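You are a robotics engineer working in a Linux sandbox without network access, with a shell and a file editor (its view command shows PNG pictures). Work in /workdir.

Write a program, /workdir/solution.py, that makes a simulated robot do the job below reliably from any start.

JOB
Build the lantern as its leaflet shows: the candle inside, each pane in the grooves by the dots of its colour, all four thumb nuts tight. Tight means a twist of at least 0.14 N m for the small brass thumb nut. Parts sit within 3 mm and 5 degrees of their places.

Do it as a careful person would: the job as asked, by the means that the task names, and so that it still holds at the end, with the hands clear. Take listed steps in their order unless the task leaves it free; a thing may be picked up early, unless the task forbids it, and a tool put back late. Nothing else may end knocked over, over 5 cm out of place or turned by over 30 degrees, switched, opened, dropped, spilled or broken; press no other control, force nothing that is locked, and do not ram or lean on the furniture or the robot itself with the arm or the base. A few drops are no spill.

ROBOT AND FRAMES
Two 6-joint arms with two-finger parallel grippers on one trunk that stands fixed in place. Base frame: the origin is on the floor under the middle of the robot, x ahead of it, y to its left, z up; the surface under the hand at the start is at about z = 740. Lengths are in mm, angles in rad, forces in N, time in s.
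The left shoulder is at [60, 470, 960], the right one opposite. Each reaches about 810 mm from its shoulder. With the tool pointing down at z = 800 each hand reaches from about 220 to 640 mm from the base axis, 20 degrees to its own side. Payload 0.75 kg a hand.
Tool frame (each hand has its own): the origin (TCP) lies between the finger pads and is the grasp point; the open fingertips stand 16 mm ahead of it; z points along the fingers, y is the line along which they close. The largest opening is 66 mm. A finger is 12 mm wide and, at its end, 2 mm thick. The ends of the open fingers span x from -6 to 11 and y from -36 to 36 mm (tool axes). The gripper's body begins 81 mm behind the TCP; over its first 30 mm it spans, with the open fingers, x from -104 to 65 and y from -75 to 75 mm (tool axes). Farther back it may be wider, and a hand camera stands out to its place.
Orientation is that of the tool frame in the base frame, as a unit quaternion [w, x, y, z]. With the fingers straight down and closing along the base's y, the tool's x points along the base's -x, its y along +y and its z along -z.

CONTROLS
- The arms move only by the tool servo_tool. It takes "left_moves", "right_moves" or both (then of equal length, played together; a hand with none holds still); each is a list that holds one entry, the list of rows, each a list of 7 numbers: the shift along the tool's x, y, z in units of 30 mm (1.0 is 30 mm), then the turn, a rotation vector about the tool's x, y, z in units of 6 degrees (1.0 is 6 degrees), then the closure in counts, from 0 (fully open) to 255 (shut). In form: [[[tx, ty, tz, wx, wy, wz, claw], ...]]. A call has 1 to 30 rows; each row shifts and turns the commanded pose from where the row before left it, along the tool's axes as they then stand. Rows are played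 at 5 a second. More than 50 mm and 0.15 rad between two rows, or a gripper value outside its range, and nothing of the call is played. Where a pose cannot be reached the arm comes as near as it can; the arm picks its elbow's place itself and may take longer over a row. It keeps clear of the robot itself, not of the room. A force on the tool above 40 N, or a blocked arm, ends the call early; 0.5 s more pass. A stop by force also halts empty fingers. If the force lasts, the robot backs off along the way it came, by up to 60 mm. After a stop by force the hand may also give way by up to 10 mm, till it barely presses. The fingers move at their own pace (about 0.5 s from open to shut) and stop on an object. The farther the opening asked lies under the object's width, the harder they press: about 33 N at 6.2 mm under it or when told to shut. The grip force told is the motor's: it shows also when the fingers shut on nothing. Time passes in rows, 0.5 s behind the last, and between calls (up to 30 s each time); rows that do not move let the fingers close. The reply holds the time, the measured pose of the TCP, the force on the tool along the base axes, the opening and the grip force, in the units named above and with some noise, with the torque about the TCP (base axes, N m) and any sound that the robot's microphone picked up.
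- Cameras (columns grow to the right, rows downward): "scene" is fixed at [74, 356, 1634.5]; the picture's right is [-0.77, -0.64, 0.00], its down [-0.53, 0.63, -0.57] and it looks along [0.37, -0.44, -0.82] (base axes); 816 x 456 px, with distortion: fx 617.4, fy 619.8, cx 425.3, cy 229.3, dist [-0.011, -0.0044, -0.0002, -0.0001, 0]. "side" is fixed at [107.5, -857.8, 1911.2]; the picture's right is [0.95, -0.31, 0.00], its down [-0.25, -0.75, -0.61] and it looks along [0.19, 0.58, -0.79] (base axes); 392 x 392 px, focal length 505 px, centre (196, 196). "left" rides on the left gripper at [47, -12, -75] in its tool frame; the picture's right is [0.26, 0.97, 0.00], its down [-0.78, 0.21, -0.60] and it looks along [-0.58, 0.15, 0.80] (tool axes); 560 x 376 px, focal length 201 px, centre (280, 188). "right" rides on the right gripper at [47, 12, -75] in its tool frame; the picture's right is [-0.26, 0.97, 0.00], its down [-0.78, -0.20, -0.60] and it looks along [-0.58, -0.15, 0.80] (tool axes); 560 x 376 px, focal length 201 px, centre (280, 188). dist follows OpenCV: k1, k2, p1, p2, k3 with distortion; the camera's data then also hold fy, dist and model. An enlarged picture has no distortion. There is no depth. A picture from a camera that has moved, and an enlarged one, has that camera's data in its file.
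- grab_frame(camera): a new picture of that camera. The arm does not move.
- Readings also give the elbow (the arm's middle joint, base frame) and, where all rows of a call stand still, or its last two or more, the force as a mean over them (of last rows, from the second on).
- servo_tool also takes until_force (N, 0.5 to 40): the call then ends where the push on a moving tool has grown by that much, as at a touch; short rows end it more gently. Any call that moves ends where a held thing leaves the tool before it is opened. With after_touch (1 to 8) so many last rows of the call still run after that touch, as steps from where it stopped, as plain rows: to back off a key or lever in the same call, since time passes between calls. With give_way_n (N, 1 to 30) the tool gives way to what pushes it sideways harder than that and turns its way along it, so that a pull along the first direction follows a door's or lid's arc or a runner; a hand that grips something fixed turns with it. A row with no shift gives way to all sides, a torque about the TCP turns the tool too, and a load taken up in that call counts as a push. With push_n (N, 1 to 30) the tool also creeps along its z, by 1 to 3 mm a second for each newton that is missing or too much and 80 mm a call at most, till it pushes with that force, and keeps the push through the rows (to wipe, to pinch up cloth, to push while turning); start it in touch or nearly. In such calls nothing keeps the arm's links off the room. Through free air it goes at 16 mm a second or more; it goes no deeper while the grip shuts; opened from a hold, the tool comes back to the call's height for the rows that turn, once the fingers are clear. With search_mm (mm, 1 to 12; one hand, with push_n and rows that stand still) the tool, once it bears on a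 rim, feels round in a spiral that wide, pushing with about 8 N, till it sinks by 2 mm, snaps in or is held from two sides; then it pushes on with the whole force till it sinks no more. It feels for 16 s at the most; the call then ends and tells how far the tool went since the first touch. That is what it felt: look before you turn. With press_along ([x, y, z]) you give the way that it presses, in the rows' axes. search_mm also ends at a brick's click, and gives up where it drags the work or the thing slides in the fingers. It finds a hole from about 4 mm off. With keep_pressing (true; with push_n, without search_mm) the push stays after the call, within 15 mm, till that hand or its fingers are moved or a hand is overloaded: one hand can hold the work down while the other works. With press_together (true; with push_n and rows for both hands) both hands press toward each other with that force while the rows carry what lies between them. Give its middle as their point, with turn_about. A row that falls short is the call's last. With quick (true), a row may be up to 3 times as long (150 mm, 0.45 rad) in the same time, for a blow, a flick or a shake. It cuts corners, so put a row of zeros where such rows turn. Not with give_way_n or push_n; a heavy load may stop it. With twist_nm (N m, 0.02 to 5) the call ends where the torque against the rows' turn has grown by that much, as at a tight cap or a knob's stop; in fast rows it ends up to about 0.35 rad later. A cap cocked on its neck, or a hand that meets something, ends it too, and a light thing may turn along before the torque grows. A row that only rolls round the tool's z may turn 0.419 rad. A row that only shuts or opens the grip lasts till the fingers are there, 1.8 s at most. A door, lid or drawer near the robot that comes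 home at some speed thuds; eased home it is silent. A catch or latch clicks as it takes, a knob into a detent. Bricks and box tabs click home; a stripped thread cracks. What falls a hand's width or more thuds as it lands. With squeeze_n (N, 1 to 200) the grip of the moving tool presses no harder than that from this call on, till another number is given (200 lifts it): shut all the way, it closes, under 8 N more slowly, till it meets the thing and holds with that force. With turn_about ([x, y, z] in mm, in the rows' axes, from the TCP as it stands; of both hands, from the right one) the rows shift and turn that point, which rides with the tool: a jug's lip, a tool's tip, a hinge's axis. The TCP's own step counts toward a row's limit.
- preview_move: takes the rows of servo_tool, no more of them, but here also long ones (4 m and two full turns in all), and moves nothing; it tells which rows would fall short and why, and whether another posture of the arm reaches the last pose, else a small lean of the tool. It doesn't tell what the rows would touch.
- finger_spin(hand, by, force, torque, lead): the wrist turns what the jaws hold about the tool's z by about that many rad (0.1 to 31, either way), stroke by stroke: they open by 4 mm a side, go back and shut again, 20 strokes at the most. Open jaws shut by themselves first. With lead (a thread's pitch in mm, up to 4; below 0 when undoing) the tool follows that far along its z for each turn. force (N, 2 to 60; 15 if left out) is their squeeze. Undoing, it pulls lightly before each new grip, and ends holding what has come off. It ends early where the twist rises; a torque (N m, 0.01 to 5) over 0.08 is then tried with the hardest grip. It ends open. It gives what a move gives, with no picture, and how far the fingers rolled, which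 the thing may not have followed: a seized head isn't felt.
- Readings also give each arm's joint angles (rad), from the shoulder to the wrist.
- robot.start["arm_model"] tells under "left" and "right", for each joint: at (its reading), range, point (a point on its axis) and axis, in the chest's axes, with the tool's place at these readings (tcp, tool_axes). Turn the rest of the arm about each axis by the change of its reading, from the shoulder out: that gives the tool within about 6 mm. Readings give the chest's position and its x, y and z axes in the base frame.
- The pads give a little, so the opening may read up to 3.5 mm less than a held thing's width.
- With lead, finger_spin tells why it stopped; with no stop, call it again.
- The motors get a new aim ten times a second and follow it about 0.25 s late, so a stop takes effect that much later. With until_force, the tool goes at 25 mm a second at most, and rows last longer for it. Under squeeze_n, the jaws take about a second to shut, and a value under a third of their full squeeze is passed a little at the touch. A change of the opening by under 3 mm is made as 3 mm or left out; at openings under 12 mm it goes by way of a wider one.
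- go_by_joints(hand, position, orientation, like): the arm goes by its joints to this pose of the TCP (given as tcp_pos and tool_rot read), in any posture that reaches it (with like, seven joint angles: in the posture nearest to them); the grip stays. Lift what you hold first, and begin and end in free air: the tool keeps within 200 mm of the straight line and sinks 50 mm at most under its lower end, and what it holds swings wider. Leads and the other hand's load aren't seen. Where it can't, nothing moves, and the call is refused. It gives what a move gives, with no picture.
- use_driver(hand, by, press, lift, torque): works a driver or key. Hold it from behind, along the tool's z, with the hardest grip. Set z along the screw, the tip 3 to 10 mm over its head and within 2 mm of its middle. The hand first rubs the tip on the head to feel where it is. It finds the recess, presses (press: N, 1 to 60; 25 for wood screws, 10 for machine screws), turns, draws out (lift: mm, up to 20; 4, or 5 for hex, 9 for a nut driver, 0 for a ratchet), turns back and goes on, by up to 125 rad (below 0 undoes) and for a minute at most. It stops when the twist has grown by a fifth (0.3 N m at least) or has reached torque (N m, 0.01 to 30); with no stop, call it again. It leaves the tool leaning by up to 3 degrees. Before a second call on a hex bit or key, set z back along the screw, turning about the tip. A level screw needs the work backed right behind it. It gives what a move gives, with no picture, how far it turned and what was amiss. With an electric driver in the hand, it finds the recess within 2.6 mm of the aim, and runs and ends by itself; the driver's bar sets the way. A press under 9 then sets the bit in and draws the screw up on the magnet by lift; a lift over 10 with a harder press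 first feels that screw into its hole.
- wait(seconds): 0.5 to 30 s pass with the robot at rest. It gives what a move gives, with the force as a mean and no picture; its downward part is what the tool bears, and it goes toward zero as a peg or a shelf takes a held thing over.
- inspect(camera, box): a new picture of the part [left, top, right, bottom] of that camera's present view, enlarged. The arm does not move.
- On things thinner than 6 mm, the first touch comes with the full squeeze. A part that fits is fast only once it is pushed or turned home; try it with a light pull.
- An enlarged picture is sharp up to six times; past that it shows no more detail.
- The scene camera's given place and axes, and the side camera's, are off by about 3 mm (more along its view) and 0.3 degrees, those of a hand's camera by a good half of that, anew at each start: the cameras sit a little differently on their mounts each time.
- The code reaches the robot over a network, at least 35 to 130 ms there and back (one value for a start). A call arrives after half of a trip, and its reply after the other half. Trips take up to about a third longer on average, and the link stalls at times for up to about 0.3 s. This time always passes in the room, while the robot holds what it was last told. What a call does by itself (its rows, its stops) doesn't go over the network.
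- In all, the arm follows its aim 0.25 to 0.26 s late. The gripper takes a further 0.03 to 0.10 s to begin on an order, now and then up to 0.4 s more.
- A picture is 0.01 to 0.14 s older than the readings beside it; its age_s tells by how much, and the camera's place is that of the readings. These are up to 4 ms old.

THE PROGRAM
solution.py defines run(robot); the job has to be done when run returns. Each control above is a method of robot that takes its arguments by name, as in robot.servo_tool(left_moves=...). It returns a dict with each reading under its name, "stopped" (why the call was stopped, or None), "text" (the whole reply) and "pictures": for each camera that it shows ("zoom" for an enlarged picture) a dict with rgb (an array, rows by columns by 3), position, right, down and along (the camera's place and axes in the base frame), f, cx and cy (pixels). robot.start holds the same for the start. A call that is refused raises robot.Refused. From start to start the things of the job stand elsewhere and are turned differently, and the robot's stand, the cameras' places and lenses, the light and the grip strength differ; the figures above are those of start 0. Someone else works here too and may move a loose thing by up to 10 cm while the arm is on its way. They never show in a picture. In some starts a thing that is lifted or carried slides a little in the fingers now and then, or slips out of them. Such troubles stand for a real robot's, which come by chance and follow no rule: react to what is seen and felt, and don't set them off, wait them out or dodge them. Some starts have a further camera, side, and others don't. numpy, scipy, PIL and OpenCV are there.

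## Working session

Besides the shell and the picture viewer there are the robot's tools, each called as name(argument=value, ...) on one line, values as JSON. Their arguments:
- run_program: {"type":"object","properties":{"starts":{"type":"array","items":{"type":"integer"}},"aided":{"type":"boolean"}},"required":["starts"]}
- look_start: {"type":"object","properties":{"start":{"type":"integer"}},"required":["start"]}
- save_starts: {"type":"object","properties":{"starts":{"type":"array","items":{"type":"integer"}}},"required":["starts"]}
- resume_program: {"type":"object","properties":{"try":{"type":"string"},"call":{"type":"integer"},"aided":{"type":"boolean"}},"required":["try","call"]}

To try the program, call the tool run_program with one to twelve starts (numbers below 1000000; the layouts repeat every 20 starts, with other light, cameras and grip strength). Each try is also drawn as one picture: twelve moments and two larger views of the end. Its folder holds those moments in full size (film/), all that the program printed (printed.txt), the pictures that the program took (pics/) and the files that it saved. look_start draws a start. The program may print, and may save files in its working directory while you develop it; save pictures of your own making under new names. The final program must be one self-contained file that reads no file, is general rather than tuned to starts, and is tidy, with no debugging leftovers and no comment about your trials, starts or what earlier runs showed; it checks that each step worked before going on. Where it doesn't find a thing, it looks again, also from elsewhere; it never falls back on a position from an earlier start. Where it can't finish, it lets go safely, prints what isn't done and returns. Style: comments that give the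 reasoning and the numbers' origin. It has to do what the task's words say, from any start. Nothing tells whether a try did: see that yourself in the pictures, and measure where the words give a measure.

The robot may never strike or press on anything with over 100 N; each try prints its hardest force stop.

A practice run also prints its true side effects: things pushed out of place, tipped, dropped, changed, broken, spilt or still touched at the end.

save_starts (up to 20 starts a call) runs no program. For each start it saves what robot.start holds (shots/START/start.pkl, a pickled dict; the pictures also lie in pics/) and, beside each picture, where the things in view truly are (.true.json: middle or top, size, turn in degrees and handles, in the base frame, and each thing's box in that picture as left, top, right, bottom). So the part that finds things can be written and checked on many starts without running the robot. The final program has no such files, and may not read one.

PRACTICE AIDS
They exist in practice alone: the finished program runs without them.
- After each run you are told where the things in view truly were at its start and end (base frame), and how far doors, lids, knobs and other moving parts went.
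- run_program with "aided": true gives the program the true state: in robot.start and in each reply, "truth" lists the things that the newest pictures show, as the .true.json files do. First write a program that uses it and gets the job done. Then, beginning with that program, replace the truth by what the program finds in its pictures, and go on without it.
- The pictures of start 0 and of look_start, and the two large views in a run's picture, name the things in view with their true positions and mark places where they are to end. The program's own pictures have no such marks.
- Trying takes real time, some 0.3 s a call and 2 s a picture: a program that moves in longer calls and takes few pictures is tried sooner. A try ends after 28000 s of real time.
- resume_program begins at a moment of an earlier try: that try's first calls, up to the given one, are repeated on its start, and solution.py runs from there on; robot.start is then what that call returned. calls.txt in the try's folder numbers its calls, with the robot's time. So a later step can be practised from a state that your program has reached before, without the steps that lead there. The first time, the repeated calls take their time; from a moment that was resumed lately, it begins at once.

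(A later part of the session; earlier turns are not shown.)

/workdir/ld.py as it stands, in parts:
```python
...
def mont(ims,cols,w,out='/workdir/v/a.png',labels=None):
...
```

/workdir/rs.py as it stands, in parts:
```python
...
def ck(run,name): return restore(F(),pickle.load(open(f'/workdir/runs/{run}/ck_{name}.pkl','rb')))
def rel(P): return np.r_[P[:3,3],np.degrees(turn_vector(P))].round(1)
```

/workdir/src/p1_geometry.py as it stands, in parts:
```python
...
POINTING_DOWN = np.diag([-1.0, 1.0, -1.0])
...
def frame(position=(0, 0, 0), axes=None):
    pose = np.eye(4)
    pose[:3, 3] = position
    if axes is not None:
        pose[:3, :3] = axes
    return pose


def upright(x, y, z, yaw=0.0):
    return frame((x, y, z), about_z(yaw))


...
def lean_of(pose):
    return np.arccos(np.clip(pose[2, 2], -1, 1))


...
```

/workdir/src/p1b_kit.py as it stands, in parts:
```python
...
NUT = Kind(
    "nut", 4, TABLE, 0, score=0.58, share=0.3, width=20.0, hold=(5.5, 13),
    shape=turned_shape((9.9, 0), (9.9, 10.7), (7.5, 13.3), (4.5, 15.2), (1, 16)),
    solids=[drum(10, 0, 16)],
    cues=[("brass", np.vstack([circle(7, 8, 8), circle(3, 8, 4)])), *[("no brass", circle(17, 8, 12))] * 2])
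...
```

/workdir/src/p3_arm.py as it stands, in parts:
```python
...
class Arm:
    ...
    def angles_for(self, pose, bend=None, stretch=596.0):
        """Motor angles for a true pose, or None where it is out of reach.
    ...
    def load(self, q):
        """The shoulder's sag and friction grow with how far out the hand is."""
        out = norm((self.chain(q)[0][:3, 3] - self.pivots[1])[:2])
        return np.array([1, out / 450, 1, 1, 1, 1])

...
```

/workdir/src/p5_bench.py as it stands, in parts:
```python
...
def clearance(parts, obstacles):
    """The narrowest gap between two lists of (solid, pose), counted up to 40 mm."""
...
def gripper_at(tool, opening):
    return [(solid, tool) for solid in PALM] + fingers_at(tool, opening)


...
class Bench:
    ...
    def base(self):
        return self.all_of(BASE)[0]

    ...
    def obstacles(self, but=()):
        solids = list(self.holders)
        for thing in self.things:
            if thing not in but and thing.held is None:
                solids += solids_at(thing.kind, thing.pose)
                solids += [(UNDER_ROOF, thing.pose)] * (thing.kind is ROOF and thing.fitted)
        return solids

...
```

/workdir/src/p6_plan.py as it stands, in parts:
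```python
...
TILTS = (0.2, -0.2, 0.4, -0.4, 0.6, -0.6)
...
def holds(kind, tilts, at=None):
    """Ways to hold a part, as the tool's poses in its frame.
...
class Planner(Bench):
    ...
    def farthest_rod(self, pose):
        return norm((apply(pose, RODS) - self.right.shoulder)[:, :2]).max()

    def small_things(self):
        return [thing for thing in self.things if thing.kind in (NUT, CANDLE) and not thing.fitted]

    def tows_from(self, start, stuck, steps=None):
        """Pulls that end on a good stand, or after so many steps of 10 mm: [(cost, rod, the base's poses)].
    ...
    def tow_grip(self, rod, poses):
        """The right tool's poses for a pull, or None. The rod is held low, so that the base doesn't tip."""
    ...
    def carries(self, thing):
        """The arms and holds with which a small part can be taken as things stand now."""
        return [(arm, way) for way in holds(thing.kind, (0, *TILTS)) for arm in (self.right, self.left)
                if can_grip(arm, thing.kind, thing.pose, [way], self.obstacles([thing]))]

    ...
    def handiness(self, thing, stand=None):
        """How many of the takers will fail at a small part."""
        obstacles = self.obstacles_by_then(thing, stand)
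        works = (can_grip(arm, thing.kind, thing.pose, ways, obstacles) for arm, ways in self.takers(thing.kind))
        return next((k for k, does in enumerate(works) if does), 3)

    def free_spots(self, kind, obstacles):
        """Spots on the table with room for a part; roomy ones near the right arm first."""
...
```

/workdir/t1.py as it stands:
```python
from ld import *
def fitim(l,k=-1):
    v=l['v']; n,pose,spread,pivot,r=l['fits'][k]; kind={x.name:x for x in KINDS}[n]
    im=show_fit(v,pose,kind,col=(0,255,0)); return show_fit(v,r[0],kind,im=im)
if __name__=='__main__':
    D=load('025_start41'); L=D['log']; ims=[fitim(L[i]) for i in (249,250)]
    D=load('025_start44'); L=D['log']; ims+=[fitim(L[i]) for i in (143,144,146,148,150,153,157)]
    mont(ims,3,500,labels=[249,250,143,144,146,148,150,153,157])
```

```bash
cd /workdir && cat src/p5_bench.py; cat rs.py
```

```text
# ----------------------------------------------------------------------------
# The bench: where things are, and how the hands get round them
# ----------------------------------------------------------------------------

UNDER_ROOF = block(66, 66, TABLE - ROOF_TOP, 0)     # no room for a hand, which has to rise from wherever it is


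class Thing:
    """A part with its pose as last seen; while a hand has it, held is its pose in the tool's frame."""

    def __init__(self, kind, pose):
        self.kind, self.pose = kind, pose
        self.held = None
        self.fitted = False         # it is in the lantern
        self.done = False           # and needs no more work

    @property
    def place(self):
        return self.pose[:3, 3]


def distances(points, obstacles):
    """From each point to the nearest obstacle."""
    return np.min([solid.distance(apply(inverse(pose), points)) for solid, pose in obstacles], axis=0)


def clearance(parts, obstacles):
    """The narrowest gap between two lists of (solid, pose), counted up to 40 mm."""
    middles = np.array([apply(pose, solid.middle) for solid, pose in parts]).reshape(-1, 3)
    radii, gap = np.array([solid.radius for solid, _ in parts]), 40.0
    for obstacle in obstacles:
        for k in np.flatnonzero(distances(middles, [obstacle]) - radii < gap):
            gap = min(gap, gap_between(*parts[k], *obstacle))
    return gap


def gripper_at(tool, opening):
    return [(solid, tool) for solid in PALM] + fingers_at(tool, opening)


def solids_at(kind, pose):
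    return [(solid, pose) for solid in kind.solids]


def lowest(parts):
    return min(apply(pose, solid.points)[:, 2].min() for solid, pose in parts)


class Bench:
    def __init__(self, robot):
        self.robot = robot
        self.left, self.right = self.arms = Arm(robot, "left"), Arm(robot, "right")
        self.things = []
        self.holders = []
        self.lost = []              # where parts were when they went missing

    def other(self, arm):
        return self.left if arm is self.right else self.right

    def all_of(self, kind):
        return [thing for thing in self.things if thing.kind is kind]

    @property
    def base(self):
        return self.all_of(BASE)[0]

    @property
    def roof(self):
        return self.all_of(ROOF)[0]

    def obstacles(self, but=()):
        solids = list(self.holders)
        for thing in self.things:
            if thing not in but and thing.held is None:
                solids += solids_at(thing.kind, thing.pose)
                solids += [(UNDER_ROOF, thing.pose)] * (thing.kind is ROOF and thing.fitted)
        return solids

    def hand_at(self, arm, tool):
        """The gripper and its load."""
        load = solids_at(arm.thing.kind, tool @ arm.thing.held) if arm.thing else []
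        return gripper_at(tool, arm.width) + load

    # --- getting about ---

    def rest_pose(self, arm, bend=1):
        """Out of the way in front of the shoulder; with the wrist bent up, the fingers point ahead."""
        if bend > 0:
            return frame((290, arm.sign * 420, 1020), tool_axes(-arm.sign * 0.3))
        return frame((470, arm.sign * 290, 1030), tool_axes(-arm.sign * 0.4, 1.36))

    def park(self, arm):
        """Take a hand out of the way; the other one goes first if it stands between."""
        bend = np.sign(arm.q[4])
        if norm((arm.pose - self.rest_pose(arm, bend))[:3, 3]) < 30:
            return
        if self.route(arm, self.rest_pose(arm, bend), bend) is None:
            other = self.other(arm)
            self.travel(other, self.rest_pose(other, np.sign(other.q[4])), np.sign(other.q[4]))
        self.travel(arm, self.rest_pose(arm, bend), bend)

    def use(self, arm):
        """Make room for a hand."""
        self.park(self.other(arm))

    def route(self, arm, goal, bend):
        """Up, across and down, as low as is clear by 15 mm, else where it is clearest; None if there is no way.

        Nothing on the table overhangs, so only the other hand can be in the way of the upright legs.
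        """
        other = self.other(arm)
        other_hand, ways = self.hand_at(other, other.pose), []
        obstacles = self.obstacles() + other_hand
        for top in np.arange(min(arm.pose[2, 3], goal[2, 3]), 1160, 20):
            up, down = (arm.column(pose, UP * max(top - pose[2, 3], 0), bend) for pose in (arm.pose, goal))
            if not (up and down):
                continue
            gap = min(clearance(self.hand_at(arm, arm.pose_at(q)), other_hand) for q in up + down)
            for q in up[-1:] + arm.swing(up[-1], down[-1], 100):
                if gap > 7:
                    hand = self.hand_at(arm, arm.pose_at(q))
                    gap = min(gap, lowest(hand) - TABLE - 5, clearance(hand, obstacles))
            if gap > 7:
                ways.append((gap, up[1:] + arm.swing(up[-1], down[-1]) + down[-2::-1] + down[:1]))
            if gap > 15:
                break
        return max(ways, key=lambda way: way[0], default=(0, None))[1]

    def travel(self, arm, goal, bend=1):
        if np.sign(arm.q[4]) != bend:
            self.park(arm)
            arm.go_by_joints(arm.angles_for(self.rest_pose(arm, bend), bend))
        path = self.route(arm, goal, bend)
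        if path is None:
            raise Trouble(f"the {arm.side} hand has no free way to {goal[:3, 3].round()}")
        arm.follow(path)

    def lookout(self, arm, target, height=1110, heading=0.0, back=40):
        """Take the camera to the given height, as nearly over the target as the arm gets; tells whether it could.

        The fingers leave a band from -7 to 31 degrees off the tool's axis free; the target goes in its middle.
        """
        self.use(arm)
        ahead = about_z(heading)[:, 0]
        eye = np.array([*(target - back * ahead)[:2], height])
        for _ in range(20):
            axes = tool_axes(heading, np.arctan2((target - eye) @ ahead, height - target[2]) - 0.21)
            pose = frame(eye - axes @ arm.mount[:3, 3], axes)
            if (arm.angles_for(pose, 1, 590) is not None
                    and clearance(self.hand_at(arm, pose), self.obstacles()) > 25):
                self.travel(arm, pose)
                return True
            eye -= 20 * unit((eye - arm.shoulder) * FLAT)
        return False

    # --- finding things ---

    def measure(self, arm, kind, guess, half=14):
        """Enlarge the picture round a standing part: its pose, or None if it isn't there.

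        The colour cues find it roughly, unless the camera looks from as low as the part itself.
        """
        view = arm.look(np.vstack([apply(guess, kind.shape) + half * shift for shift in circle(1, 0, 4)]), 1.05)
        rough = guess
        if view.camera[2, 3] > apply(guess, kind.shape)[:, 2].max() + 30:
            yaws = yaw_of(guess) + np.arange(-2, 3) * 0.05 if kind.period > 2 else None
            score, rough = spot(kind, view, guess[:3, 3], half, yaws)[0]
            if score < kind.score:
                return None
        if kind.dots is not None:
            pose, count = fit_dots(view, rough, kind.dots)
            return upright(*pose[:2, 3], guess[2, 3], yaw_of(pose)) if count >= 15 else None
        others = [(solid, pose) for solid, pose in self.obstacles()
                  if solid not in kind.solids or norm(pose[:2, 3] - rough[:2, 3]) > 25]
        if kind.holder and guess[2, 3] > TABLE + 3:
            others.append((kind.holder, rough))
        # A post's cues tell little of its turn, and its place only within about 10 mm.
        turns, spread = ((0, 0.52, -0.52), (6, 6, 0.3, 0, 0, 0.18)) if kind is POST else \
            ((0,), (3, 3, 0.3, 0, 0, 0.05 * bool(kind.period)))
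        pose, share = max((fit_outline(view, rough @ upright(0, 0, 0, yaw), kind, spread, others=others)
                           for yaw in turns), key=lambda fit: fit[1])
        return upright(*pose[:2, 3], guess[2, 3], yaw_of(pose)) if share > kind.share else None

    def lose(self, thing, place):
        self.things.remove(thing)
        self.lost.append(place * FLAT + UP * (TABLE + 20))

    def look_again(self, arm, thing):
        """Measure a standing part anew; tells how far it was from where it was thought to be."""
        before = thing.pose
        pose = self.measure(arm, thing.kind, before)
        if pose is None:
            self.lose(thing, thing.place)
            raise Trouble(f"the {thing.kind.name} isn't at {thing.place[:2].round()} any more")
        turned = wrapped(yaw_of(pose) - yaw_of(before), thing.kind.period or 1e-9)
        thing.pose = upright(*pose[:3, 3], yaw_of(before) + turned)
        return norm(thing.place - before[:3, 3])

    def confirm(self, arm, thing):
        """Look at a new find from closer by. Patterns on the floor shift with the viewpoint and drop out."""
        for heading in (0.0, -arm.sign * 0.7):
            self.lookout(arm, thing.place + UP * 30, 1035, heading, back=50)
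            pose = self.measure(arm, thing.kind, thing.pose)
            if pose is not None and norm(pose[:3, 3] - thing.place) < 9:
                thing.pose = pose
                self.holders += [(thing.kind.holder, pose)] * bool(thing.kind.holder)
                return
        self.things.remove(thing)

    def search(self, arm, target, kinds, half=150):
        """From where the hand is, add the parts of these kinds that are missing and stand round the target."""
        view = arm.look(target + corners((-half, -half * 1.3, 0), (half, half * 1.3, 0)), 0.8)
        known = len(self.things)
        for kind in kinds:
            if len(self.all_of(kind)) == kind.count:
                continue
            middle = np.r_[target[:2], kind.level]
            if kind is LEAFLET:
                score, pose = spot(kind, view, middle, half, np.arange(-0.5, 0.5, 0.03))[0]
                self.things += [Thing(kind, pose)] * (score > kind.score)
                continue
            for score, guess in spot(kind, view, middle, half, count=kind.count + 1):
                if (score > kind.score and len(self.all_of(kind)) < kind.count and self.is_new(kind, guess)
                        and view.sees(apply(guess, [kind.shape.mean(axis=0)]), self.obstacles())[0]):
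                    pose = self.measure(arm, kind, guess)
                    if pose is not None and self.is_new(kind, pose):
                        self.things.append(Thing(kind, pose))
        for thing in sorted(self.things[known:], key=lambda thing: thing.place[1]):
            if thing.kind is not LEAFLET:
                self.confirm(arm, thing)

    def is_new(self, kind, pose):
        return all(norm((thing.place - pose[:3, 3])[:2]) > max(kind.width, 15) for thing in self.all_of(kind))

    def missing(self):
        return [kind for kind in KINDS if len(self.all_of(kind)) < kind.count]

    def survey(self, middle):
        """Look over the table till every part is known: first round where one went missing,
        then in rows to either side of the middle, and all that a second time from other sides."""
        for heading, shift, back in ((0, 0, 60), (0.5, 110, 140)):
            looks = [(arm, place, back) for place in self.lost
                     for arm in sorted(self.arms, key=lambda arm: norm(place - arm.shoulder))]
            for arm, sideways in ((self.right, (-140, -360)), (self.left, (80, 300))):
                # The hand stays this side of the middle, as the leaflet stands behind it.
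                looks += [(arm, middle * FLAT + (x, y + arm.sign * shift, TABLE + 30), max(back, x + 20))
                          for k, y in enumerate(sideways) for x in (-110, 20, 150)[::1 - 2 * k]]
            for arm, target, distance in looks:
                if self.missing() and self.lookout(arm, target, heading=-arm.sign * heading, back=distance):
                    self.search(arm, target, KINDS)
        if self.missing() == [LEAFLET]:     # it is only an obstacle: take all behind the parts for it
            edge = max(apply(pose, solid.points)[:, 0].max() for solid, pose in self.obstacles())
            self.things.append(Thing(LEAFLET, upright(edge + 10, middle[1], TABLE)))
        if self.missing():
            raise Trouble("not found: " + ", ".join(kind.name for kind in self.missing()))
        self.lost = []

"""offline restore of a checkpoint"""
from ld import *
src=open('/workdir/src/dev.py').read()
exec(src[src.index('KN={'):src.index('def checkpoint')]); exec(src[src.index('def restore'):src.index('def traced')].replace('Counting(robot)','robot').replace("CALLS[0]=st['call']; ",''))
class F: start={}
def ck(run,name): return restore(F(),pickle.load(open(f'/workdir/runs/{run}/ck_{name}.pkl','rb')))
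def rel(P): return np.r_[P[:3,3],np.degrees(turn_vector(P))].round(1)
```

```bash
cd /workdir && ls runs/027_start54/*.pkl; grep -E 'calibrate|survey' runs/027_start54/note.txt | cut -c1-420 | head -3; cat > t2.py <<'E'
from rs import *
import time
b=ck('027_start54','2survey')
stuck=[t for t in b.small_things() if not b.carries(t)]
print('stuck',[(t.kind.name,t.place) for t in stuck], b.right.shoulder, b.farthest_rod(b.base.pose))
print(b.table[0][0].points.min(0),b.table[0][0].points.max(0),rel(b.table[0][1]))
for st in (stuck,[]):
    P=b.tows_from(b.base.pose,st); print(len(P))
    for c,rod,poses in P[:8]: print(round(c),rod,len(poses),rel(poses[-1])[[0,1,5]],b.tow_grip(rod,poses) is not None)
    P=b.tows_from(b.base.pose,st,steps=5); print('short',len(P),[b.tow_grip(*p[1:]) is not None for p in P[:40]])
E
python3 t2.py
```

```text
runs/027_start54/ck_1cal.pkl
runs/027_start54/ck_2survey.pkl
runs/027_start54/log.pkl
[39|17] calibrate 0.52 [-0.6 -0.2  0.2 -0.3  1.5  1.3] [-0.3 -0.  -0.1  3.4 -1.8  2.4]
[109|61] survey [('bas', 494, -7), ('roo', 441, -300), ('nut', 417, -201), ('nut', 404, -138), ('nut', 374, -72), ('nut', 479, -135), ('pos', 561, -124), ('pos', 584, -226), ('pos', 595, -276), ('pos', 572, -175), ('lea', 649, -44), ('can', 403, 204), ('blu', 536, 172), ('gre', 522, 220), ('yel', 495, 317), ('red', 509, 269)]
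[109|61] == checkpoint 2survey clock 159.9
stuck [] [  59.85 -471.21  960.27] 702.1956318862846
[-285.4 -322.9  -99. ] [-17.  400.1 144. ] [649.  -44.2 740.    0.    0.    0.6]
0
short 11 [True, True, True, True, True, True, True, True, True, True, True]
0
short 11 [True, True, True, True, True, True, True, True, True, True, True]
```

View /workdir/shots/14/pics/000_scene.png

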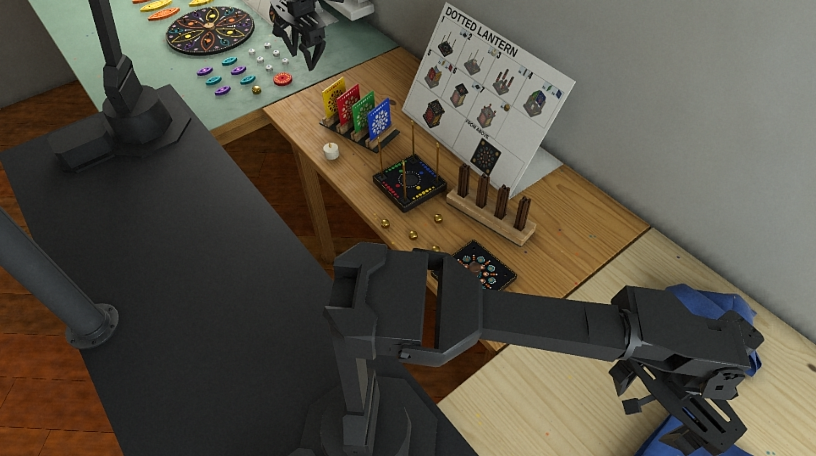

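```bash
cd /workdir && grep -E 'plan_|search_base|TROUBLE|survey' runs/027_start55/note.txt | cut -c1-250 | head -24; cat > t2.py <<'E'
from rs import *
import glob
print(sorted(f.split('ck_')[1] for f in glob.glob('runs/027_start55/ck_*')))
b=ck('027_start55',sorted(glob.glob('runs/027_start55/ck_*nut.pkl'))[-1].split('ck_')[1][:-4])
n=b.small_things()[0]; print(n.place,rel(b.base.pose),b.handiness(n),b.handiness(n,b.base.pose),[(a.side,round(float(np.degrees(lean_of(w@frame(axes=POINTING_DOWN)))))) for a,w in b.carries(n)])
arm=b.right
for w in holds(NUT,(0,*TILTS)):
    r=[]
    for h in np.arange(16)*np.pi/8:
        tool=upright(*n.place,h)@w; q=arm.angles_for(tool,1,594)
        r.append('  -' if q is None else '%3d'%clearance(gripper_at(tool,34),b.obstacles([n])))
    print(' '.join(r))
print(len(b.free_spots(NUT,b.obstacles([n]))))
E
python3 t2.py
```

```text
[136|75] survey [('bas', 357, 52), ('nut', 245, 55), ('nut', 269, -55), ('nut', 316, -135), ('nut', 325, -79), ('pos', 434, -91), ('pos', 423, -195), ('pos', 429, -143), ('pos', 418, -246), ('lea', 499, -26), ('roo', 290, -268), ('can', 272, 168), ('
[136|75] == checkpoint 2survey clock 199.5
[136|75] plan_tow [(array([-47.,  47.,   0.]), array([287.1, -54.4, 103. ]))]
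[136|75] plan_ferry nut [245.  55.] right 0 [ 428. -332.]
[164|79] plan_ferry nut [269. -55.] right 11 [ 396. -316.]
[181|81] plan_ferry nut [ 316. -135.] right 0 [ 460. -316.]
[200|85] plan_ferry nut [325. -79.] right 0 [ 236. -172.]
[232|92] search_base [287.2 -57.8 762.    0.    0.  101.3] [175]
[232|92] plan_ferry candle [272. 168.] right 34 [ 316. -156.]
[392|131] plan_hand_over [315.   89.5 801.4  15.    1.5 -61.5] [ 10.   0. 139.   0. 180.   0.] [ 10.   0.  93.   0. 180.   0.]
[441|143] plan_hand_over [315.   89.5 801.4  15.    1.5 -61.5] [ 10.   0. 139.   0. 180.   0.] [ 10.   0.  93.   0. 180.   0.]
[488|155] plan_hand_over [400.1 -19.3 796.5  -4.7  -4.4 -94.7] [  54.6    0.   138.8   -0.  -174.3   -0. ] [  10.     0.    93.    -0.  -174.3   -0. ]
[550|167] plan_hand_over [315.   89.5 801.4  15.    1.5 -61.5] [ 10.   0. 139.   0. 180.   0.] [ 10.   0.  93.   0. 180.   0.]
[636|189] TROUBLE 14nut Trouble("the roof's dots don't show") advance set_nut start_nut enter aim look_at_roof
[964|249] TROUBLE 19nut Trouble("the nut can't be carried to a free spot") advance set_nut start_nut take_small ferry plan_ferry
[971|253] TROUBLE 21nut Trouble("the nut can't be carried to a free spot") advance set_nut start_nut take_small ferry plan_ferry
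[978|257] TROUBLE 23nut Trouble("the nut can't be carried to a free spot") advance set_nut start_nut take_small ferry plan_ferry
[985|261] TROUBLE 25nut Trouble("the nut can't be carried to a free spot") advance set_nut start_nut take_small ferry plan_ferry
[992|265] TROUBLE 27nut Trouble("the nut can't be carried to a free spot") advance set_nut start_nut take_small ferry plan_ferry
[999|269] TROUBLE 29nut Trouble("the nut can't be carried to a free spot") advance set_nut start_nut take_small ferry plan_ferry
[1006|273] TROUBLE 31nut Trouble("the nut can't be carried to a free spot") advance set_nut start_nut take_small ferry plan_ferry
['10blue.pkl', '11yellow.pkl', '12red.pkl', '13roof.pkl', '16nut.pkl', '17nut.pkl', '18nut.pkl', '1cal.pkl', '2survey.pkl', '3tow.pkl', '4candle.pkl', '5post.pkl', '6post.pkl', '7post.pkl', '8post.pkl', '9green.pkl']
[ 236.12 -172.08  740.  ] [283.  -77.8 762.    0.    0.  103.2] 3 3 []
  -   -   -   -   -   -   -   - -40   -   -   -   -   -   -   -
  -   -   -   -   -   -   - -42 -49 -33   -   -   -   -   -   -
  -   -   -   -   -   -   -   -   -   -   -   -   -   -   -   -
  -   -   -   -   -   - -16 -38 -50 -46   -   -   -   -   -   -
-51 -46   -   -   -   -   -   -   -   -   -   -   -   - -16 -39
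  -   -   -   -   -   -  -2 -31 -50 -58   -   -   -   -   -   -
-50 -58 -63   -   -   -   -   -   -   -   -   -   -   -  -4 -31
324
```

```bash
cd /workdir && awk '/checkpoint 8post/{f=1} f' runs/027_start56/note.txt | cut -c1-260 | head -30; echo; awk '/checkpoint [0-9]*candle/{f=1} f' runs/027_start58/note.txt | cut -c1-200 | head -64
```

```text
[334|118] == checkpoint 8post clock 516.6
[339|119] look_again green pane [542.9  15.7] moved 2.6 [1.0]
[340|119] trim [ 0.7 -4.8  0.   0.1 -0.1  1.5] -> [ 1.2  0.2  1.6  0.3 -0.2  0.9] 1 True
[343|119] trim [ 0.4 -2.6 -3.3 -0.4  0.2 -0.5] -> [-0.1 -1.2  0.2  0.2 -0.5  0.1] 2 True
[346|120] look_at_load green pane at [-31.1   0.7  17.8] foot [48.5  0.1 65.9] lean [-58.8   0.8] w 1.7 [0.55, 0.52, 0.57]
[346|120] plan_hand_over [429.9 -59.3 796.5  -3.9  -4.8 -78.6] [  54.6    0.   138.8   -0.  -174.3   -0. ] [  10.     0.    93.    -0.  -174.3   -0. ]
[349|121] look_at_load green pane at [-20.2   0.7   7.9] foot [42.1  0.5 77. ] lean [-42.    0.2] w 1.7 [0.44, 0.44, 0.59]
[350|121] TROUBLE 9green Trouble('the right hand has no free way to [431. -68. 946.]') advance set_pane hand_over travel
[355|122] look_at_base [ 442.5 -194.9  762.2   -0.    -0.1  -93.3] [110]
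[356|122] plan_hand_over [ 431.5 -110.4  797.1   -9.   -10.4  -81.3] [  60.     0.   137.9   -0.  -167.4   -0. ] [  10.     0.    93.    -0.  -167.4   -0. ]
[358|123] look_at_load green pane at [-24.    0.4  21.8] foot [40.7  1.4 88.6] lean [-44.1  -0.9] w 1.7 [0.55, 0.59, 0.62]
[361|124] TROUBLE 11green Trouble("the right hand doesn't see the green pane held out to it") advance set_pane hand_over look_at_offer
[363|124] TROUBLE 12recover Trouble('the right hand has no free way to [ 290. -420. 1020.]') recover search_base lookout use park travel
[365|124] TROUBLE 13recover Trouble('the right hand has no free way to [ 290. -420. 1020.]') recover search_base lookout use park travel
[367|124] TROUBLE 14recover Trouble('the right hand has no free way to [ 290. -420. 1020.]') recover search_base lookout use park travel
[369|124] TROUBLE 15recover Trouble('the right hand has no free way to [ 290. -420. 1020.]') recover search_base lookout use park travel
[370|124] TROUBLE 16recover Trouble('the right hand has no free way to [ 290. -420. 1020.]') recover search_base lookout use park travel
[371|124] TROUBLE 17withdraw Trouble('the left hand has no free way to [ 470.  290. 1030.]') withdraw set_aside use park travel

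[220|80] == checkpoint 8candle clock 371.4
[223|81] look_again post [ 497.  -345.5] moved 0.5 [0.67, 0.67, 0.42]
[223|81] trim [ 1.4 -0.1 -0.  -0.1  0.   0.6] -> [ 1.4 -0.1 -0.  -0.1  0.   0.6] 0 True
[226|81] trim [ 1.2 -1.7 -2.3  0.  -0.   0.1] -> [-0.8  0.   0.6 -0.1  0.9 -0. ] 2 True
[229|82] look_at_load post at [ 0.2  0.3 -1.2] foot [ 0.   1.4 76.8] lean [ 0.2 -0.8] w 17.1 [0.79, 0.79, 0.79]
[231|83] look_at_base [338.4 -86.8 761.9  -0.    0.1 -92.1] [108]
[232|84] look_at_load post at [ 0.3  0.3 -1.2] foot [-0.1  1.4 76.7] lean [ 0.3 -0.8] w 17.1 [0.77, 0.78, 0.77]
[238|84] trim [-0.7 -0.8 -7.1 -0.3  0.2  0.3] -> [ 0.3  0.1  0.2  0.2 -0.3 -0. ] 5 True
[239|85] look_at_base [338.7 -86.5 762.1   0.    0.  -92.1] [105]
[240|86] look_at_load post at [ 0.1  0.3 -1. ] foot [-0.2  1.3 77. ] lean [ 0.2 -0.7] w 17.1 [0.77, 0.78, 0.76]
[240|86] trim [-0.4 -0.6  0.2  0.2 -0.2 -0.2] -> [-0.4 -0.6  0.2  0.2 -0.2 -0.2] 0 True
[240|86] height_over 130.8 off [  1.4  -0.8 130.8  -0.1  -0.3   0.2] F [-4.9, -7.1, -4.6]
[241|86] height_over 124.3 off [  0.6   0.4 124.3   0.1   0.2   0.3] F [-3.3, -4.4, 9.5]
[243|87] look_at_base [338.6 -86.8 762.    0.   -0.  -92.1] [115]
[244|88] look_at_load post at [ 0.4  0.4 -1.2] foot [-0.9  0.8 76.8] lean [ 1.  -0.2] w 17.1 [0.73, 0.74, 0.73]
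[247|88] trim [-0.   2.1  5.8  0.9 -0.8 -0.3] -> [ 0.1  0.6  1.3 -0.1  0.1  0.1] 3 True
[248|89] look_at_base [338.5 -86.7 761.9  -0.    0.  -92.1] [109]
[249|90] look_at_load post at [ 0.4  0.4 -1.2] foot [-1.   0.7 76.8] lean [ 1.1 -0.2] w 17.1 [0.76, 0.75, 0.76]
[249|90] trim [-0.7  0.3  1.1 -0.3  0.2 -0. ] -> [-0.7  0.3  1.1 -0.3  0.2 -0. ] 0 True
[249|90] height_over 129.9 off [  0.4   0.1 129.9  -0.5  -0.8   0. ] F [-0.7, -2.2, -4.8]
[250|90] height_over 122.4 off [  0.3   0.4 122.4  -0.2  -0.    0. ] F [1.3, 1.6, 5.7]
[252|91] look_at_base [338.6 -86.6 762.1   0.   -0.  -92.1] [111]
[253|92] look_at_load post at [ 0.4  0.4 -1.1] foot [-1.1  0.7 76.8] lean [ 1.1 -0.2] w 17.1 [0.74, 0.74, 0.71]
[255|92] trim [ 1.2 -0.5  1.1  0.1  0.  -0.2] -> [-0.5 -0.3  0.6  0.   0.2 -0.1] 1 True
[256|93] look_at_base [338.5 -86.8 762.1  -0.   -0.  -92.1] [104]
[257|94] look_at_load post at [ 0.4  0.5 -1.2] foot [-1.   0.7 76.7] lean [ 1.1 -0.2] w 17.1 [0.74, 0.75, 0.75]
[261|94] trim [-1.2 -0.8  0.4 -0.1  0.2 -0.1] -> [-0.7  0.4 -1.4 -0.   0.2  0. ] 4 True
[261|94] height_over 132.4 off [  0.3  -2.3 132.4  -0.5  -0.5  -0. ] F [8.2, 10.3, 4.0]
[262|94] height_over 126.6 off [  0.7  -2.2 126.6  -0.3  -0.1   0.1] F [0.5, -0.6, 11.4]
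[264|95] look_at_base [338.4 -86.7 762.2  -0.    0.  -92.1] [104]
[265|96] look_at_load post at [ 0.7  0.6 -1.7] foot [-1.   0.7 76.2] lean [ 1.3 -0.1] w 17.1 [0.75, 0.77, 0.78]
[270|96] trim [ 1.3  1.4 -0.3  0.3 -0.2 -0.1] -> [-0.6 -0.2 -1.4 -0.   0.3  0.1] 4 True
[271|97] look_at_base [338.5 -86.7 762.   -0.1  -0.  -92.1] [106]
[272|98] look_at_load post at [ 0.4  0.5 -1.3] foot [-1.   0.7 76.7] lean [ 1.1 -0.2] w 17.1 [0.75, 0.72, 0.74]
[273|98] trim [-1.3 -0.3 -1.1  0.1  0.1 -0.3] -> [ 0.2 -0.2 -1.1  0.2  0.2 -0.2] 1 True
[273|98] height_over 132.1 off [  2.   -0.1 132.1  -0.5  -0.3   0.3] F [8.3, 8.5, 3.0]
[274|98] height_over 119.3 off [ -0.1   1.1 119.3   0.4   1.    0.3] F [-10.1, -12.1, -3.2]
[276|98] trim [ 0.1 -0.9 -4.  -0.2 -0.1  0.1] -> [ 0.2 -0.4 -3.2  0.4 -0.5  0.2] 1 True
[276|98] height_over 15.2 off [-0.2  0.9 15.2  0.5  0.4 -0.2] F [-5.2, -6.0, 3.7]
[277|98] height_over 7.4 off [ 0.7 -0.1  7.4  0.   0.  -0.1] F [-2.0, -1.1, 7.2]
[278|98] height_over 7.0 off [ 0.8  0.1  7.   0.1 -0.   0. ] F [1.7, 4.0, 1.7]
[279|98] height_over 3.0 off [ 0.8  0.1  3.1 -0.1 -0.2  0. ] F [2.4, 3.3, 3.6]
[280|98] height_over 2.9 off [ 0.9  0.1  2.9 -0.1 -0.2  0. ] F [-4.5, -4.7, 4.6]
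[281|98] TROUBLE 9post Trouble('the post stands 3 mm too high') advance set_post set_in
[285|99] look_at_base [339.5 -87.2 761.7  -0.1  -0.1 -91.4] [142]
[287|100] look_at_base [339.5 -87.2 762.    0.   -0.  -91.4] [115]
[288|101] look_at_load post at [ 0.7  0.6 -1.6] foot [-1.1  0.4 76.4] lean [1.4 0.1] w 17.1 [0.77, 0.78, 0.79]
[293|101] trim [-0.4 -0.1 -3.8 -0.3  0.2  0. ] -> [ 0.5  0.7  1.4 -0.1 -0.1 -0.1] 4 True
[294|102] look_at_base [339.5 -87.2 762.    0.   -0.  -91.4] [108]
[295|103] look_at_load post at [ 0.4  0.5 -1.1] foot [-1.2  0.4 76.9] lean [1.2 0.1] w 17.1 [0.75, 0.75, 0.75]
[296|103] trim [-0.2  0.5  1.8  0.1 -0.3 -0.2] -> [ 0.6  0.6  1.2  0.1 -0.2 -0.2] 1 True
[296|103] height_over 129.8 off [  0.1   0.1 129.8  -0.2  -0.4   0.2] F [2.4, 3.8, -3.1]
[297|103] height_over 116.7 off [ -0.7   0.9 116.7   0.7   0.8   0.2] F [-11.8, -15.5, -4.4]
[298|103] trim [ 0.  -0.5 -3.9 -0.  -0.1  0.5] -> [ 0.  -0.5 -3.9 -0.  -0.1  0.5] 0 True
[298|103] height_over 15.9 off [ 0.5  0.2 15.9  0.1 -0.  -0.5] F [-2.0, -0.8, 6.0]
[299|103] height_over 4.2 off [0.8 0.2 4.2 0.2 0.2 0. ] F [-1.8, -1.2, 6.1]
[300|103] height_over 2.6 off [0.6 0.3 2.6 0.1 0.2 0. ] F [3.3, 4.7, -2.1]
[301|103] height_over 2.3 off [ 1.1 -0.   2.3  0.   0.   0.1] F [1.9, 2.7, 4.2]
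[302|103] TROUBLE 11post Trouble('the post stands 2 mm too high') advance set_post set_in
[306|104] look_at_load post at [ 0.5  0.5 -1.1] foot [-1.5  0.2 76.8] lean [1.5 0.2] w 17.1 [0.75, 0.75, 0.75]
[307|104] height_over 3.8 off [ 2.4 -0.7  3.8 -0.2 -0.3 -0.2] F [2.0, 0.1, 4.4]
[308|104] height_over 1.7 off [-0.1  0.3  1.7  0.3 -0.1  0.1] F [-2.3, -1.0, 1.1]
[309|104] height_over 0.4 off [-0.1 -0.2  0.4  0.1 -0.  -0. ] F [0.2, -1.4, 8.4]
[310|104] height_over 0.4 off [-0.  -0.2  0.4  0.   0.  -0. ] F [-3.6, -3.1, 11.5]
```

```bash
cd /workdir && awk -F'[][|]' '$2>=310 && $2<=350' runs/027_start58/note.txt | cut -c1-200; python3 - <<'E'
from t1 import *
D=load('027_start58'); L=D['log']; ims=[]; lab=[]
for i in range(105,114):
    l=L[i]; print(i,l['tag'],[(s[0],round(s[2][0][0],2)) for s in l.get('spots',[])],[round(f[-1][1],2) for f in l.get('fits',[])])
for i in (105,109,110): ims.append(fitim(L[i],0) if 'fits' in L[i] else L[i]['v'].rgb); lab.append(i)
D=load('027_start56'); L=D['log']
for i in (119,120,121,123,124): ims.append(fitim(L[i]) if 'fits' in L[i] else L[i]['v'].rgb); lab.append(i)
ims.append(fitim(L[120],0)); lab.append('120a')
mont(ims,3,500,labels=lab)
E
```

```text
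[310|104] height_over 0.4 off [-0.  -0.2  0.4  0.   0.  -0. ] F [-3.6, -3.1, 11.5]
[314|105] TROUBLE 12recover Trouble("the post isn't at [ 284. -204.] any more") recover set_aside put_down look_again
[329|114] survey [('bas', 339, -87), ('nut', 431, -219), ('nut', 509, -122), ('nut', 337, -180), ('nut', 483, -89), ('pos', 505, -190), ('pos', 502, -242), ('lea', 555, -42), ('pos', 500, -294), ('roo
[329|114] == checkpoint 14survey clock 505.7
[329|114] plan_tow []
[329|114] == checkpoint 15tow clock 505.7
[333|115] TROUBLE 16post Trouble("the post isn't at [ 284. -202.] any more") advance set_post take look_again
[348|124] survey [('bas', 339, -87), ('nut', 431, -219), ('nut', 509, -122), ('nut', 337, -180), ('nut', 483, -89), ('pos', 505, -190), ('pos', 502, -242), ('lea', 555, -42), ('pos', 500, -294), ('roo
[348|124] == checkpoint 18survey clock 537.6
[348|124] plan_tow []
[348|124] == checkpoint 19tow clock 537.6
105 12recover [('post', 0.18)] []
106 14survey [('post', 0.42)] []
107 14survey [('post', 0.2)] []
108 14survey [('post', 0.51)] [np.float64(0.32), np.float64(0.24), np.float64(0.16)]
109 14survey [('post', 0.53)] [np.float64(0.31), np.float64(0.26), np.float64(0.24)]
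110 14survey [('post', 0.44)] [np.float64(0.41), np.float64(0.37), np.float64(0.21)]
111 14survey [('post', 0.45)] [np.float64(0.2), np.float64(0.3), np.float64(0.27)]
112 14survey [('post', 0.59)] []
113 14survey [('post', 0.69)] [np.float64(0.64), np.float64(0.87), np.float64(0.87)]
```

View /workdir/v/a.png

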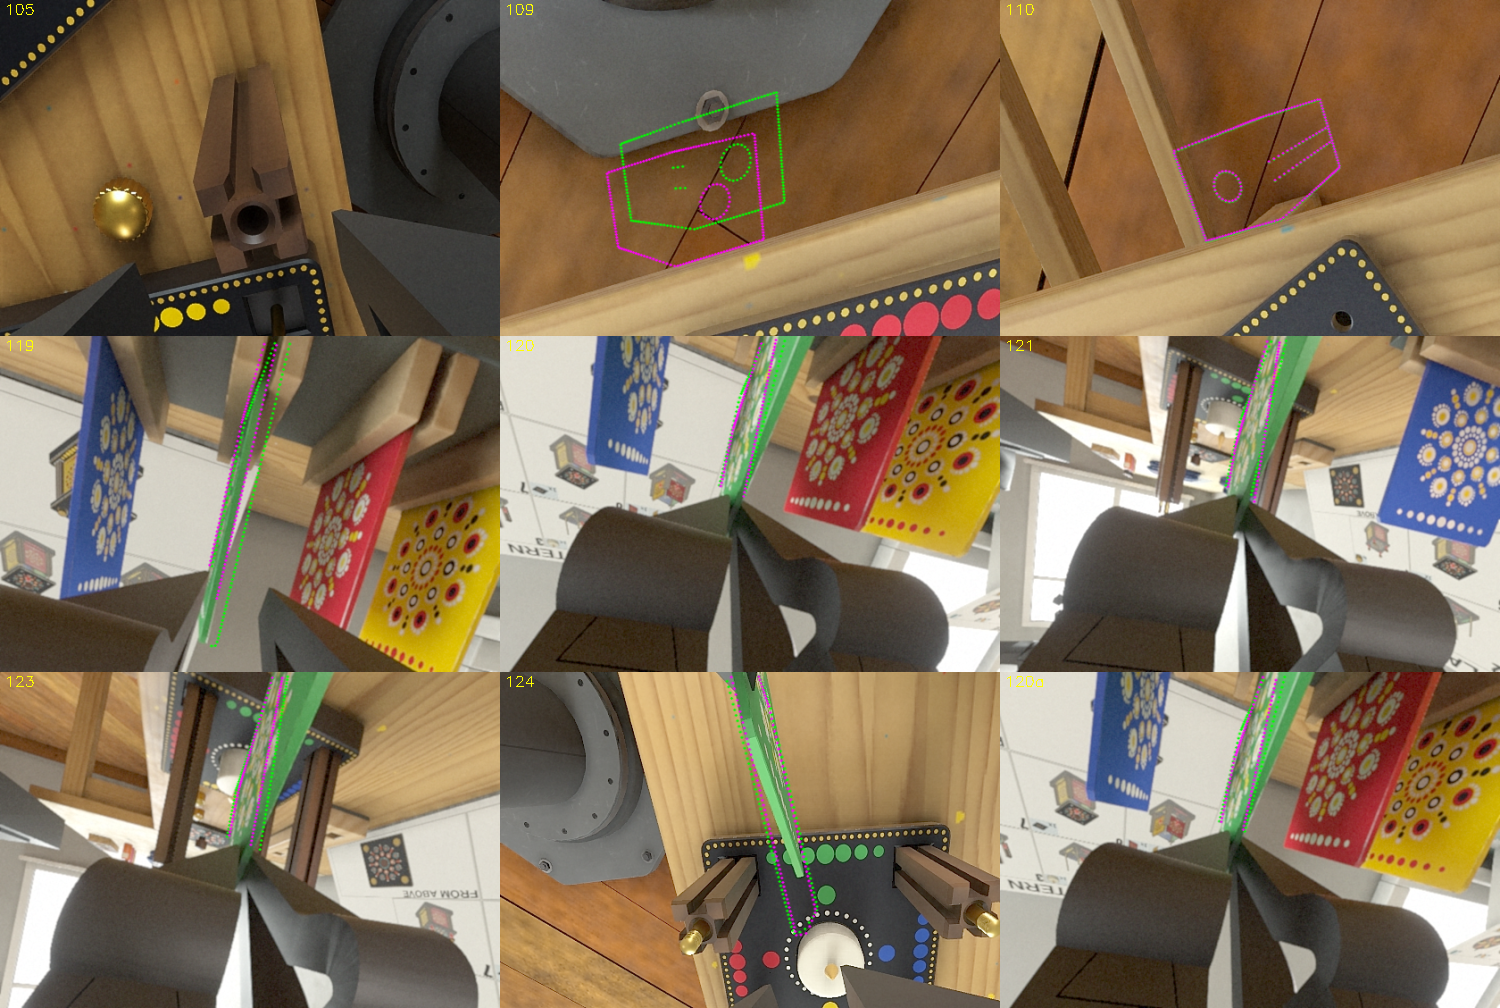

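```bash
cd /workdir && grep -h -A1 -B1 'plan_hand_over' runs/027_start5[0-9]/note.txt runs/027_start4[89]/note.txt | grep look_at_load | cut -c1-140 | awk '{$2="";$4="";print}' | head -90
```

```text
[396|127]  green  at [-27.1 -0. 24.5] foot [59.6 0.1 58.2] lean [-68.7 -0.1] w 1.9 [0.8, 0.86]
[398|128]  green  at [-28.6 -0.2 22. ] foot [55.8 0.4 61.1] lean [-65.2 -0.9] w 1.9 [0.77, 0.77, 0.77]
[437|139]  blue  at [-29.7 0.1 26. ] foot [57.6 -0.5 58. ] lean [-69.8 1.1] w 1.9 [0.81]
[439|140]  blue  at [-30.4 0. 26.6] foot [56.7 -0.3 59.1] lean [-69.6 0.5] w 1.9 [0.84]
[481|151]  yellow  at [-33.2 -0.2 20.8] foot [46.7 -0. 68.5] lean [-59.1 -0.2] w 1.9 [0.96]
[484|152]  yellow  at [-32.1 0.1 23.5] foot [50. 0. 67.1] lean [-62. 0.1] w 1.9 [0.73, 0.76, 0.74]
[531|163]  red  at [-32.8 -0.3 18.8] foot [46.8 0.3 66.9] lean [-58.8 -0.7] w 1.9 [0.77, 0.7, 0.75]
[534|164]  red  at [-32. -0.3 20.1] foot [48.1 0.1 67.4] lean [-59.5 -0.5] w 1.9 [0.82]
[283|101]  green  at [-32.7 0.3 22.6] foot [53.4 0. 57.8] lean [-67.8 0.5] w 1.9 [0.79, 0.82, 0.83]
[285|102]  green  at [-31.5 0.1 24. ] foot [56.4 0.1 54.3] lean [-71. 0.1] w 1.9 [0.74, 0.77, 0.72]
[330|113]  blue  at [-28.5 -0.2 24.3] foot [58.6 -0.5 56.9] lean [-69.5 0.6] w 1.9 [0.94]
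[332|114]  blue  at [-28.7 0.4 22.2] foot [57.5 -0.2 57.3] lean [-67.8 1. ] w 1.9 [0.9]
[377|125]  yellow  at [-29.9 -0.1 25.2] foot [57.1 0. 58.3] lean [-69.2 -0.2] w 1.9 [0.91]
[379|126]  yellow  at [-29.2 0.4 23.7] foot [57.4 -0.3 57.7] lean [-68.5 1.3] w 1.9 [0.95]
[422|137]  red  at [-29.4 -0.5 30.1] foot [62.2 -1.3 45.8] lean [-80.3 3. ] w 2.1 [0.82]
[424|138]  red  at [-27.8 0.2 31.8] foot [64.5 -0.4 43.1] lean [-83. 3.1] w 1.9 [0.83]
[298|110]  green  at [-32.1 -1.4 21.7] foot [52.4 -0.8 60.4] lean [-65.5 -1. ] w 2.2 [0.86]
[300|111]  green  at [-29.9 0.1 22.6] foot [56.1 -0.1 58. ] lean [-67.6 0.3] w 2.2 [0.81]
[350|122]  blue  at [-32.8 0.1 23.4] foot [53.1 0.3 59.1] lean [-67.4 -0.4] w 2.2 [0.9]
[353|123]  blue  at [-33.5 -0. 24.1] foot [53.4 0.4 57.3] lean [-69.1 -0.7] w 2.2 [0.84]
[434|142]  yellow  at [-29.9 -0.4 23.8] foot [55.9 0.2 59.7] lean [-67.2 -0.9] w 2.2 [0.93]
[436|143]  yellow  at [-28.2 -0.3 26.4] foot [59.8 -0. 56.4] lean [-71.2 -0.5] w 2.2 [0.87]
[482|154]  red  at [-32. 0.1 24.1] foot [54.7 0.3 57.8] lean [-68.8 -0.4] w 2.2 [0.91]
[484|155]  red  at [-31.6 0.2 23.9] foot [55.6 0.3 56.3] lean [-69.6 -0.1] w 2.2 [0.66, 0.62, 0.59]
[351|117]  green  at [-27.8 -0.9 23.8] foot [58. -0.2 59.8] lean [-67.3 -1.2] w 1.7 [0.85]
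[354|118]  green  at [-29.2 -0.7 24.1] foot [55.6 0.4 62.3] lean [-65.7 -1.7] w 1.7 [0.72, 0.75, 0.73]
[396|130]  blue  at [-28.1 -0.5 25.1] foot [58.4 -0.4 59.1] lean [-68.5 -0.2] w 1.7 [0.89]
[399|131]  blue  at [-30.5 -0.6 27.3] foot [55.4 0.7 62.8] lean [-67.5 -2.1] w 1.7 [0.53, 0.59, 0.52]
[459|146]  yellow  at [-29.2 -0.7 26.2] foot [56.8 0. 61.6] lean [-67.7 -1.2] w 1.7 [0.93]
[461|147]  yellow  at [-26.8 -0.4 26. ] foot [59.4 -0.1 61. ] lean [-67.9 -0.5] w 1.7 [0.86]
[499|158]  red  at [-31.3 -0.7 25.4] foot [54.9 -0.1 60.5] lean [-67.8 -1. ] w 1.7 [0.86]
[501|159]  red  at [-34. -0.2 29.2] foot [53.4 0. 60.9] lean [-70. -0.4] w 1.7 [0.74, 0.76, 0.8]
[392|131]  green  at [-30.3 -0.1 25. ] foot [56.5 0.5 58.4] lean [-69. -1.1] w 1.9 [0.99]
[394|132]  green  at [-30.9 -0.1 25.3] foot [56. 0.3 58.5] lean [-69. -0.6] w 1.9 [0.87]
[441|143]  blue  at [-28.7 0. 24. ] foot [58.4 0.4 56.5] lean [-69.6 -0.7] w 1.9 [0.99]
[443|144]  blue  at [-29.2 0. 24. ] foot [58. 0.2 56.3] lean [-69.7 -0.4] w 1.9 [0.97]
[488|155]  yellow  at [-34.9 -0.1 15.3] foot [39.5 0.4 71. ] lean [-53.2 -0.5] w 1.9 [0.85]
[491|156]  yellow  at [-34.2 0.2 17. ] foot [42.9 0.4 69.1] lean [-56. -0.2] w 1.9 [0.95]
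[550|167]  red  at [-33.9 -0.1 24.5] foot [52.8 0.6 58.3] lean [-68.7 -1.2] w 1.9 [0.87]
[552|168]  red  at [-30.5 0.1 24.9] foot [57. 0.1 56.4] lean [-70.2 -0.1] w 1.9 [0.96]
[346|120]  green  at [-31.1 0.7 17.8] foot [48.5 0.1 65.9] lean [-58.8 0.8] w 1.7 [0.55, 0.52, 0.57]
[349|121]  green  at [-20.2 0.7 7.9] foot [42.1 0.5 77. ] lean [-42. 0.2] w 1.7 [0.44, 0.44, 0.59]
[358|123]  green  at [-24. 0.4 21.8] foot [40.7 1.4 88.6] lean [-44.1 -0.9] w 1.7 [0.55, 0.59, 0.62]
[379|116]  green  at [-30. 0.3 26.2] foot [58.3 0.2 55.2] lean [-71.8 0.3] w 1.9 [0.91]
[382|117]  green  at [-28.8 0.4 23.4] foot [59. 0. 54.1] lean [-70.7 0.7] w 1.9 [0.95]
[438|129]  blue  at [-30. 0.7 24.1] foot [57.7 0.5 55. ] lean [-70.6 0.4] w 1.9 [0.94]
[440|130]  blue  at [-27. 0.3 21. ] foot [60.4 0.1 52.7] lean [-70.1 0.3] w 1.9 [0.91]
[481|142]  yellow  at [-26.7 0.4 21.8] foot [60.7 0.2 53.7] lean [-69.9 0.3] w 1.9 [0.87]
[483|143]  yellow  at [-25.5 0.5 18. ] foot [61. 0.1 52.2] lean [-68.4 0.6] w 1.9 [0.91]
[529|155]  red  at [-29.5 0.4 21.5] foot [57.4 0.6 54.5] lean [-69.2 -0.4] w 1.9 [0.92]
[531|156]  red  at [-26.4 0.2 20.5] foot [61. 0.1 52.4] lean [-69.9 0.2] w 1.9 [0.93]
[375|122]  green  at [-27.2 -0.1 24.7] foot [60.1 -0.1 56.8] lean [-69.8 0.1] w 1.9 [0.86]
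[377|123]  green  at [-27.9 0.1 23.6] foot [58.5 -0.4 58. ] lean [-68.2 0.7] w 1.9 [0.81]
[420|134]  blue  at [-29.5 0.3 26.7] foot [58.8 -0.4 55.8] lean [-71.8 1.3] w 1.9 [0.71, 0.75, 0.77]
[422|135]  blue  at [-29.3 -0.1 24.6] foot [57.6 -0.3 57.9] lean [-69.1 0.3] w 1.9 [0.79, 0.77, 0.78]
[465|146]  yellow  at [-29.2 -0.3 24.9] foot [57.6 -0.3 58.3] lean [-69. 0.1] w 1.9 [0.92]
[467|147]  yellow  at [-28.5 -0.1 24.5] foot [58. -0.4 58.6] lean [-68.5 0.5] w 1.9 [0.92]
[513|158]  red  at [-32.9 -0.1 22.5] foot [52.1 0.8 60.3] lean [-66. -1.2] w 1.9 [0.8]
[515|159]  red  at [-34.6 0. 22.3] foot [50.7 0.5 59.3] lean [-66.6 -0.7] w 1.9 [0.89]
[378|127]  green  at [-29.4 -0.1 25.2] foot [57.5 0.1 58.4] lean [-69. -0.3] w 1.9 [0.96]
[380|128]  green  at [-29.1 0.1 25.2] foot [57.6 -0.1 58.8] lean [-68.8 0.4] w 1.9 [0.84]
[424|139]  blue  at [-29.4 -0.1 24.7] foot [57.2 -0.3 58.4] lean [-68.7 0.4] w 1.9 [0.81]
[426|140]  blue  at [-29.4 0.2 25.2] foot [57.2 -0.1 59.2] lean [-68.6 0.4] w 1.9 [0.96]
[484|151]  yellow  at [-31.2 -0.6 23. ] foot [53.8 -0.1 60.7] lean [-66. -0.7] w 1.9 [0.96]
[486|152]  yellow  at [-30.4 0.1 23.5] foot [54.7 0.1 61. ] lean [-66.2 -0.1] w 1.9 [0.91]
[538|163]  red  at [-29.1 -0.1 25.1] foot [57.8 -0.1 58.3] lean [-69.1 0. ] w 1.9 [0.86]
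[540|164]  red  at [-28.9 0.2 25.1] foot [57.8 -0.1 58.7] lean [-68.8 0.5] w 1.9 [0.95]
[426|140]  green  at [-28.1 0.2 24.6] foot [59.2 -0. 56.9] lean [-69.7 0.3] w 1.7 [0.81]
[428|141]  green  at [-29.8 0.1 23.7] foot [56. 0.3 59.6] lean [-67.2 -0.4] w 1.7 [0.85]
[478|152]  blue  at [-32. 0. 24.2] foot [54. 0.3 59.4] lean [-67.7 -0.4] w 1.7 [0.77, 0.81, 0.77]
[480|153]  blue  at [-30.1 0. 23.9] foot [55.8 0.1 59.5] lean [-67.5 -0.2] w 1.7 [0.89]
[558|173]  yellow  at [-30.9 0. 23.8] foot [55. 0. 59.3] lean [-67.5 -0. ] w 1.7 [0.99]
[560|174]  yellow  at [-29.6 0.2 23. ] foot [56.2 0.2 59.1] lean [-67.2 0.1] w 1.7 [0.94]
[606|185]  red  at [-37.3 -0.1 21.5] foot [48. 0.4 58.6] lean [-66.5 -0.8] w 1.7 [0.77, 0.89]
[608|186]  red  at [-37.8 0.2 22.5] foot [48.1 0.6 58.1] lean [-67.5 -0.7] w 1.7 [0.91]
```

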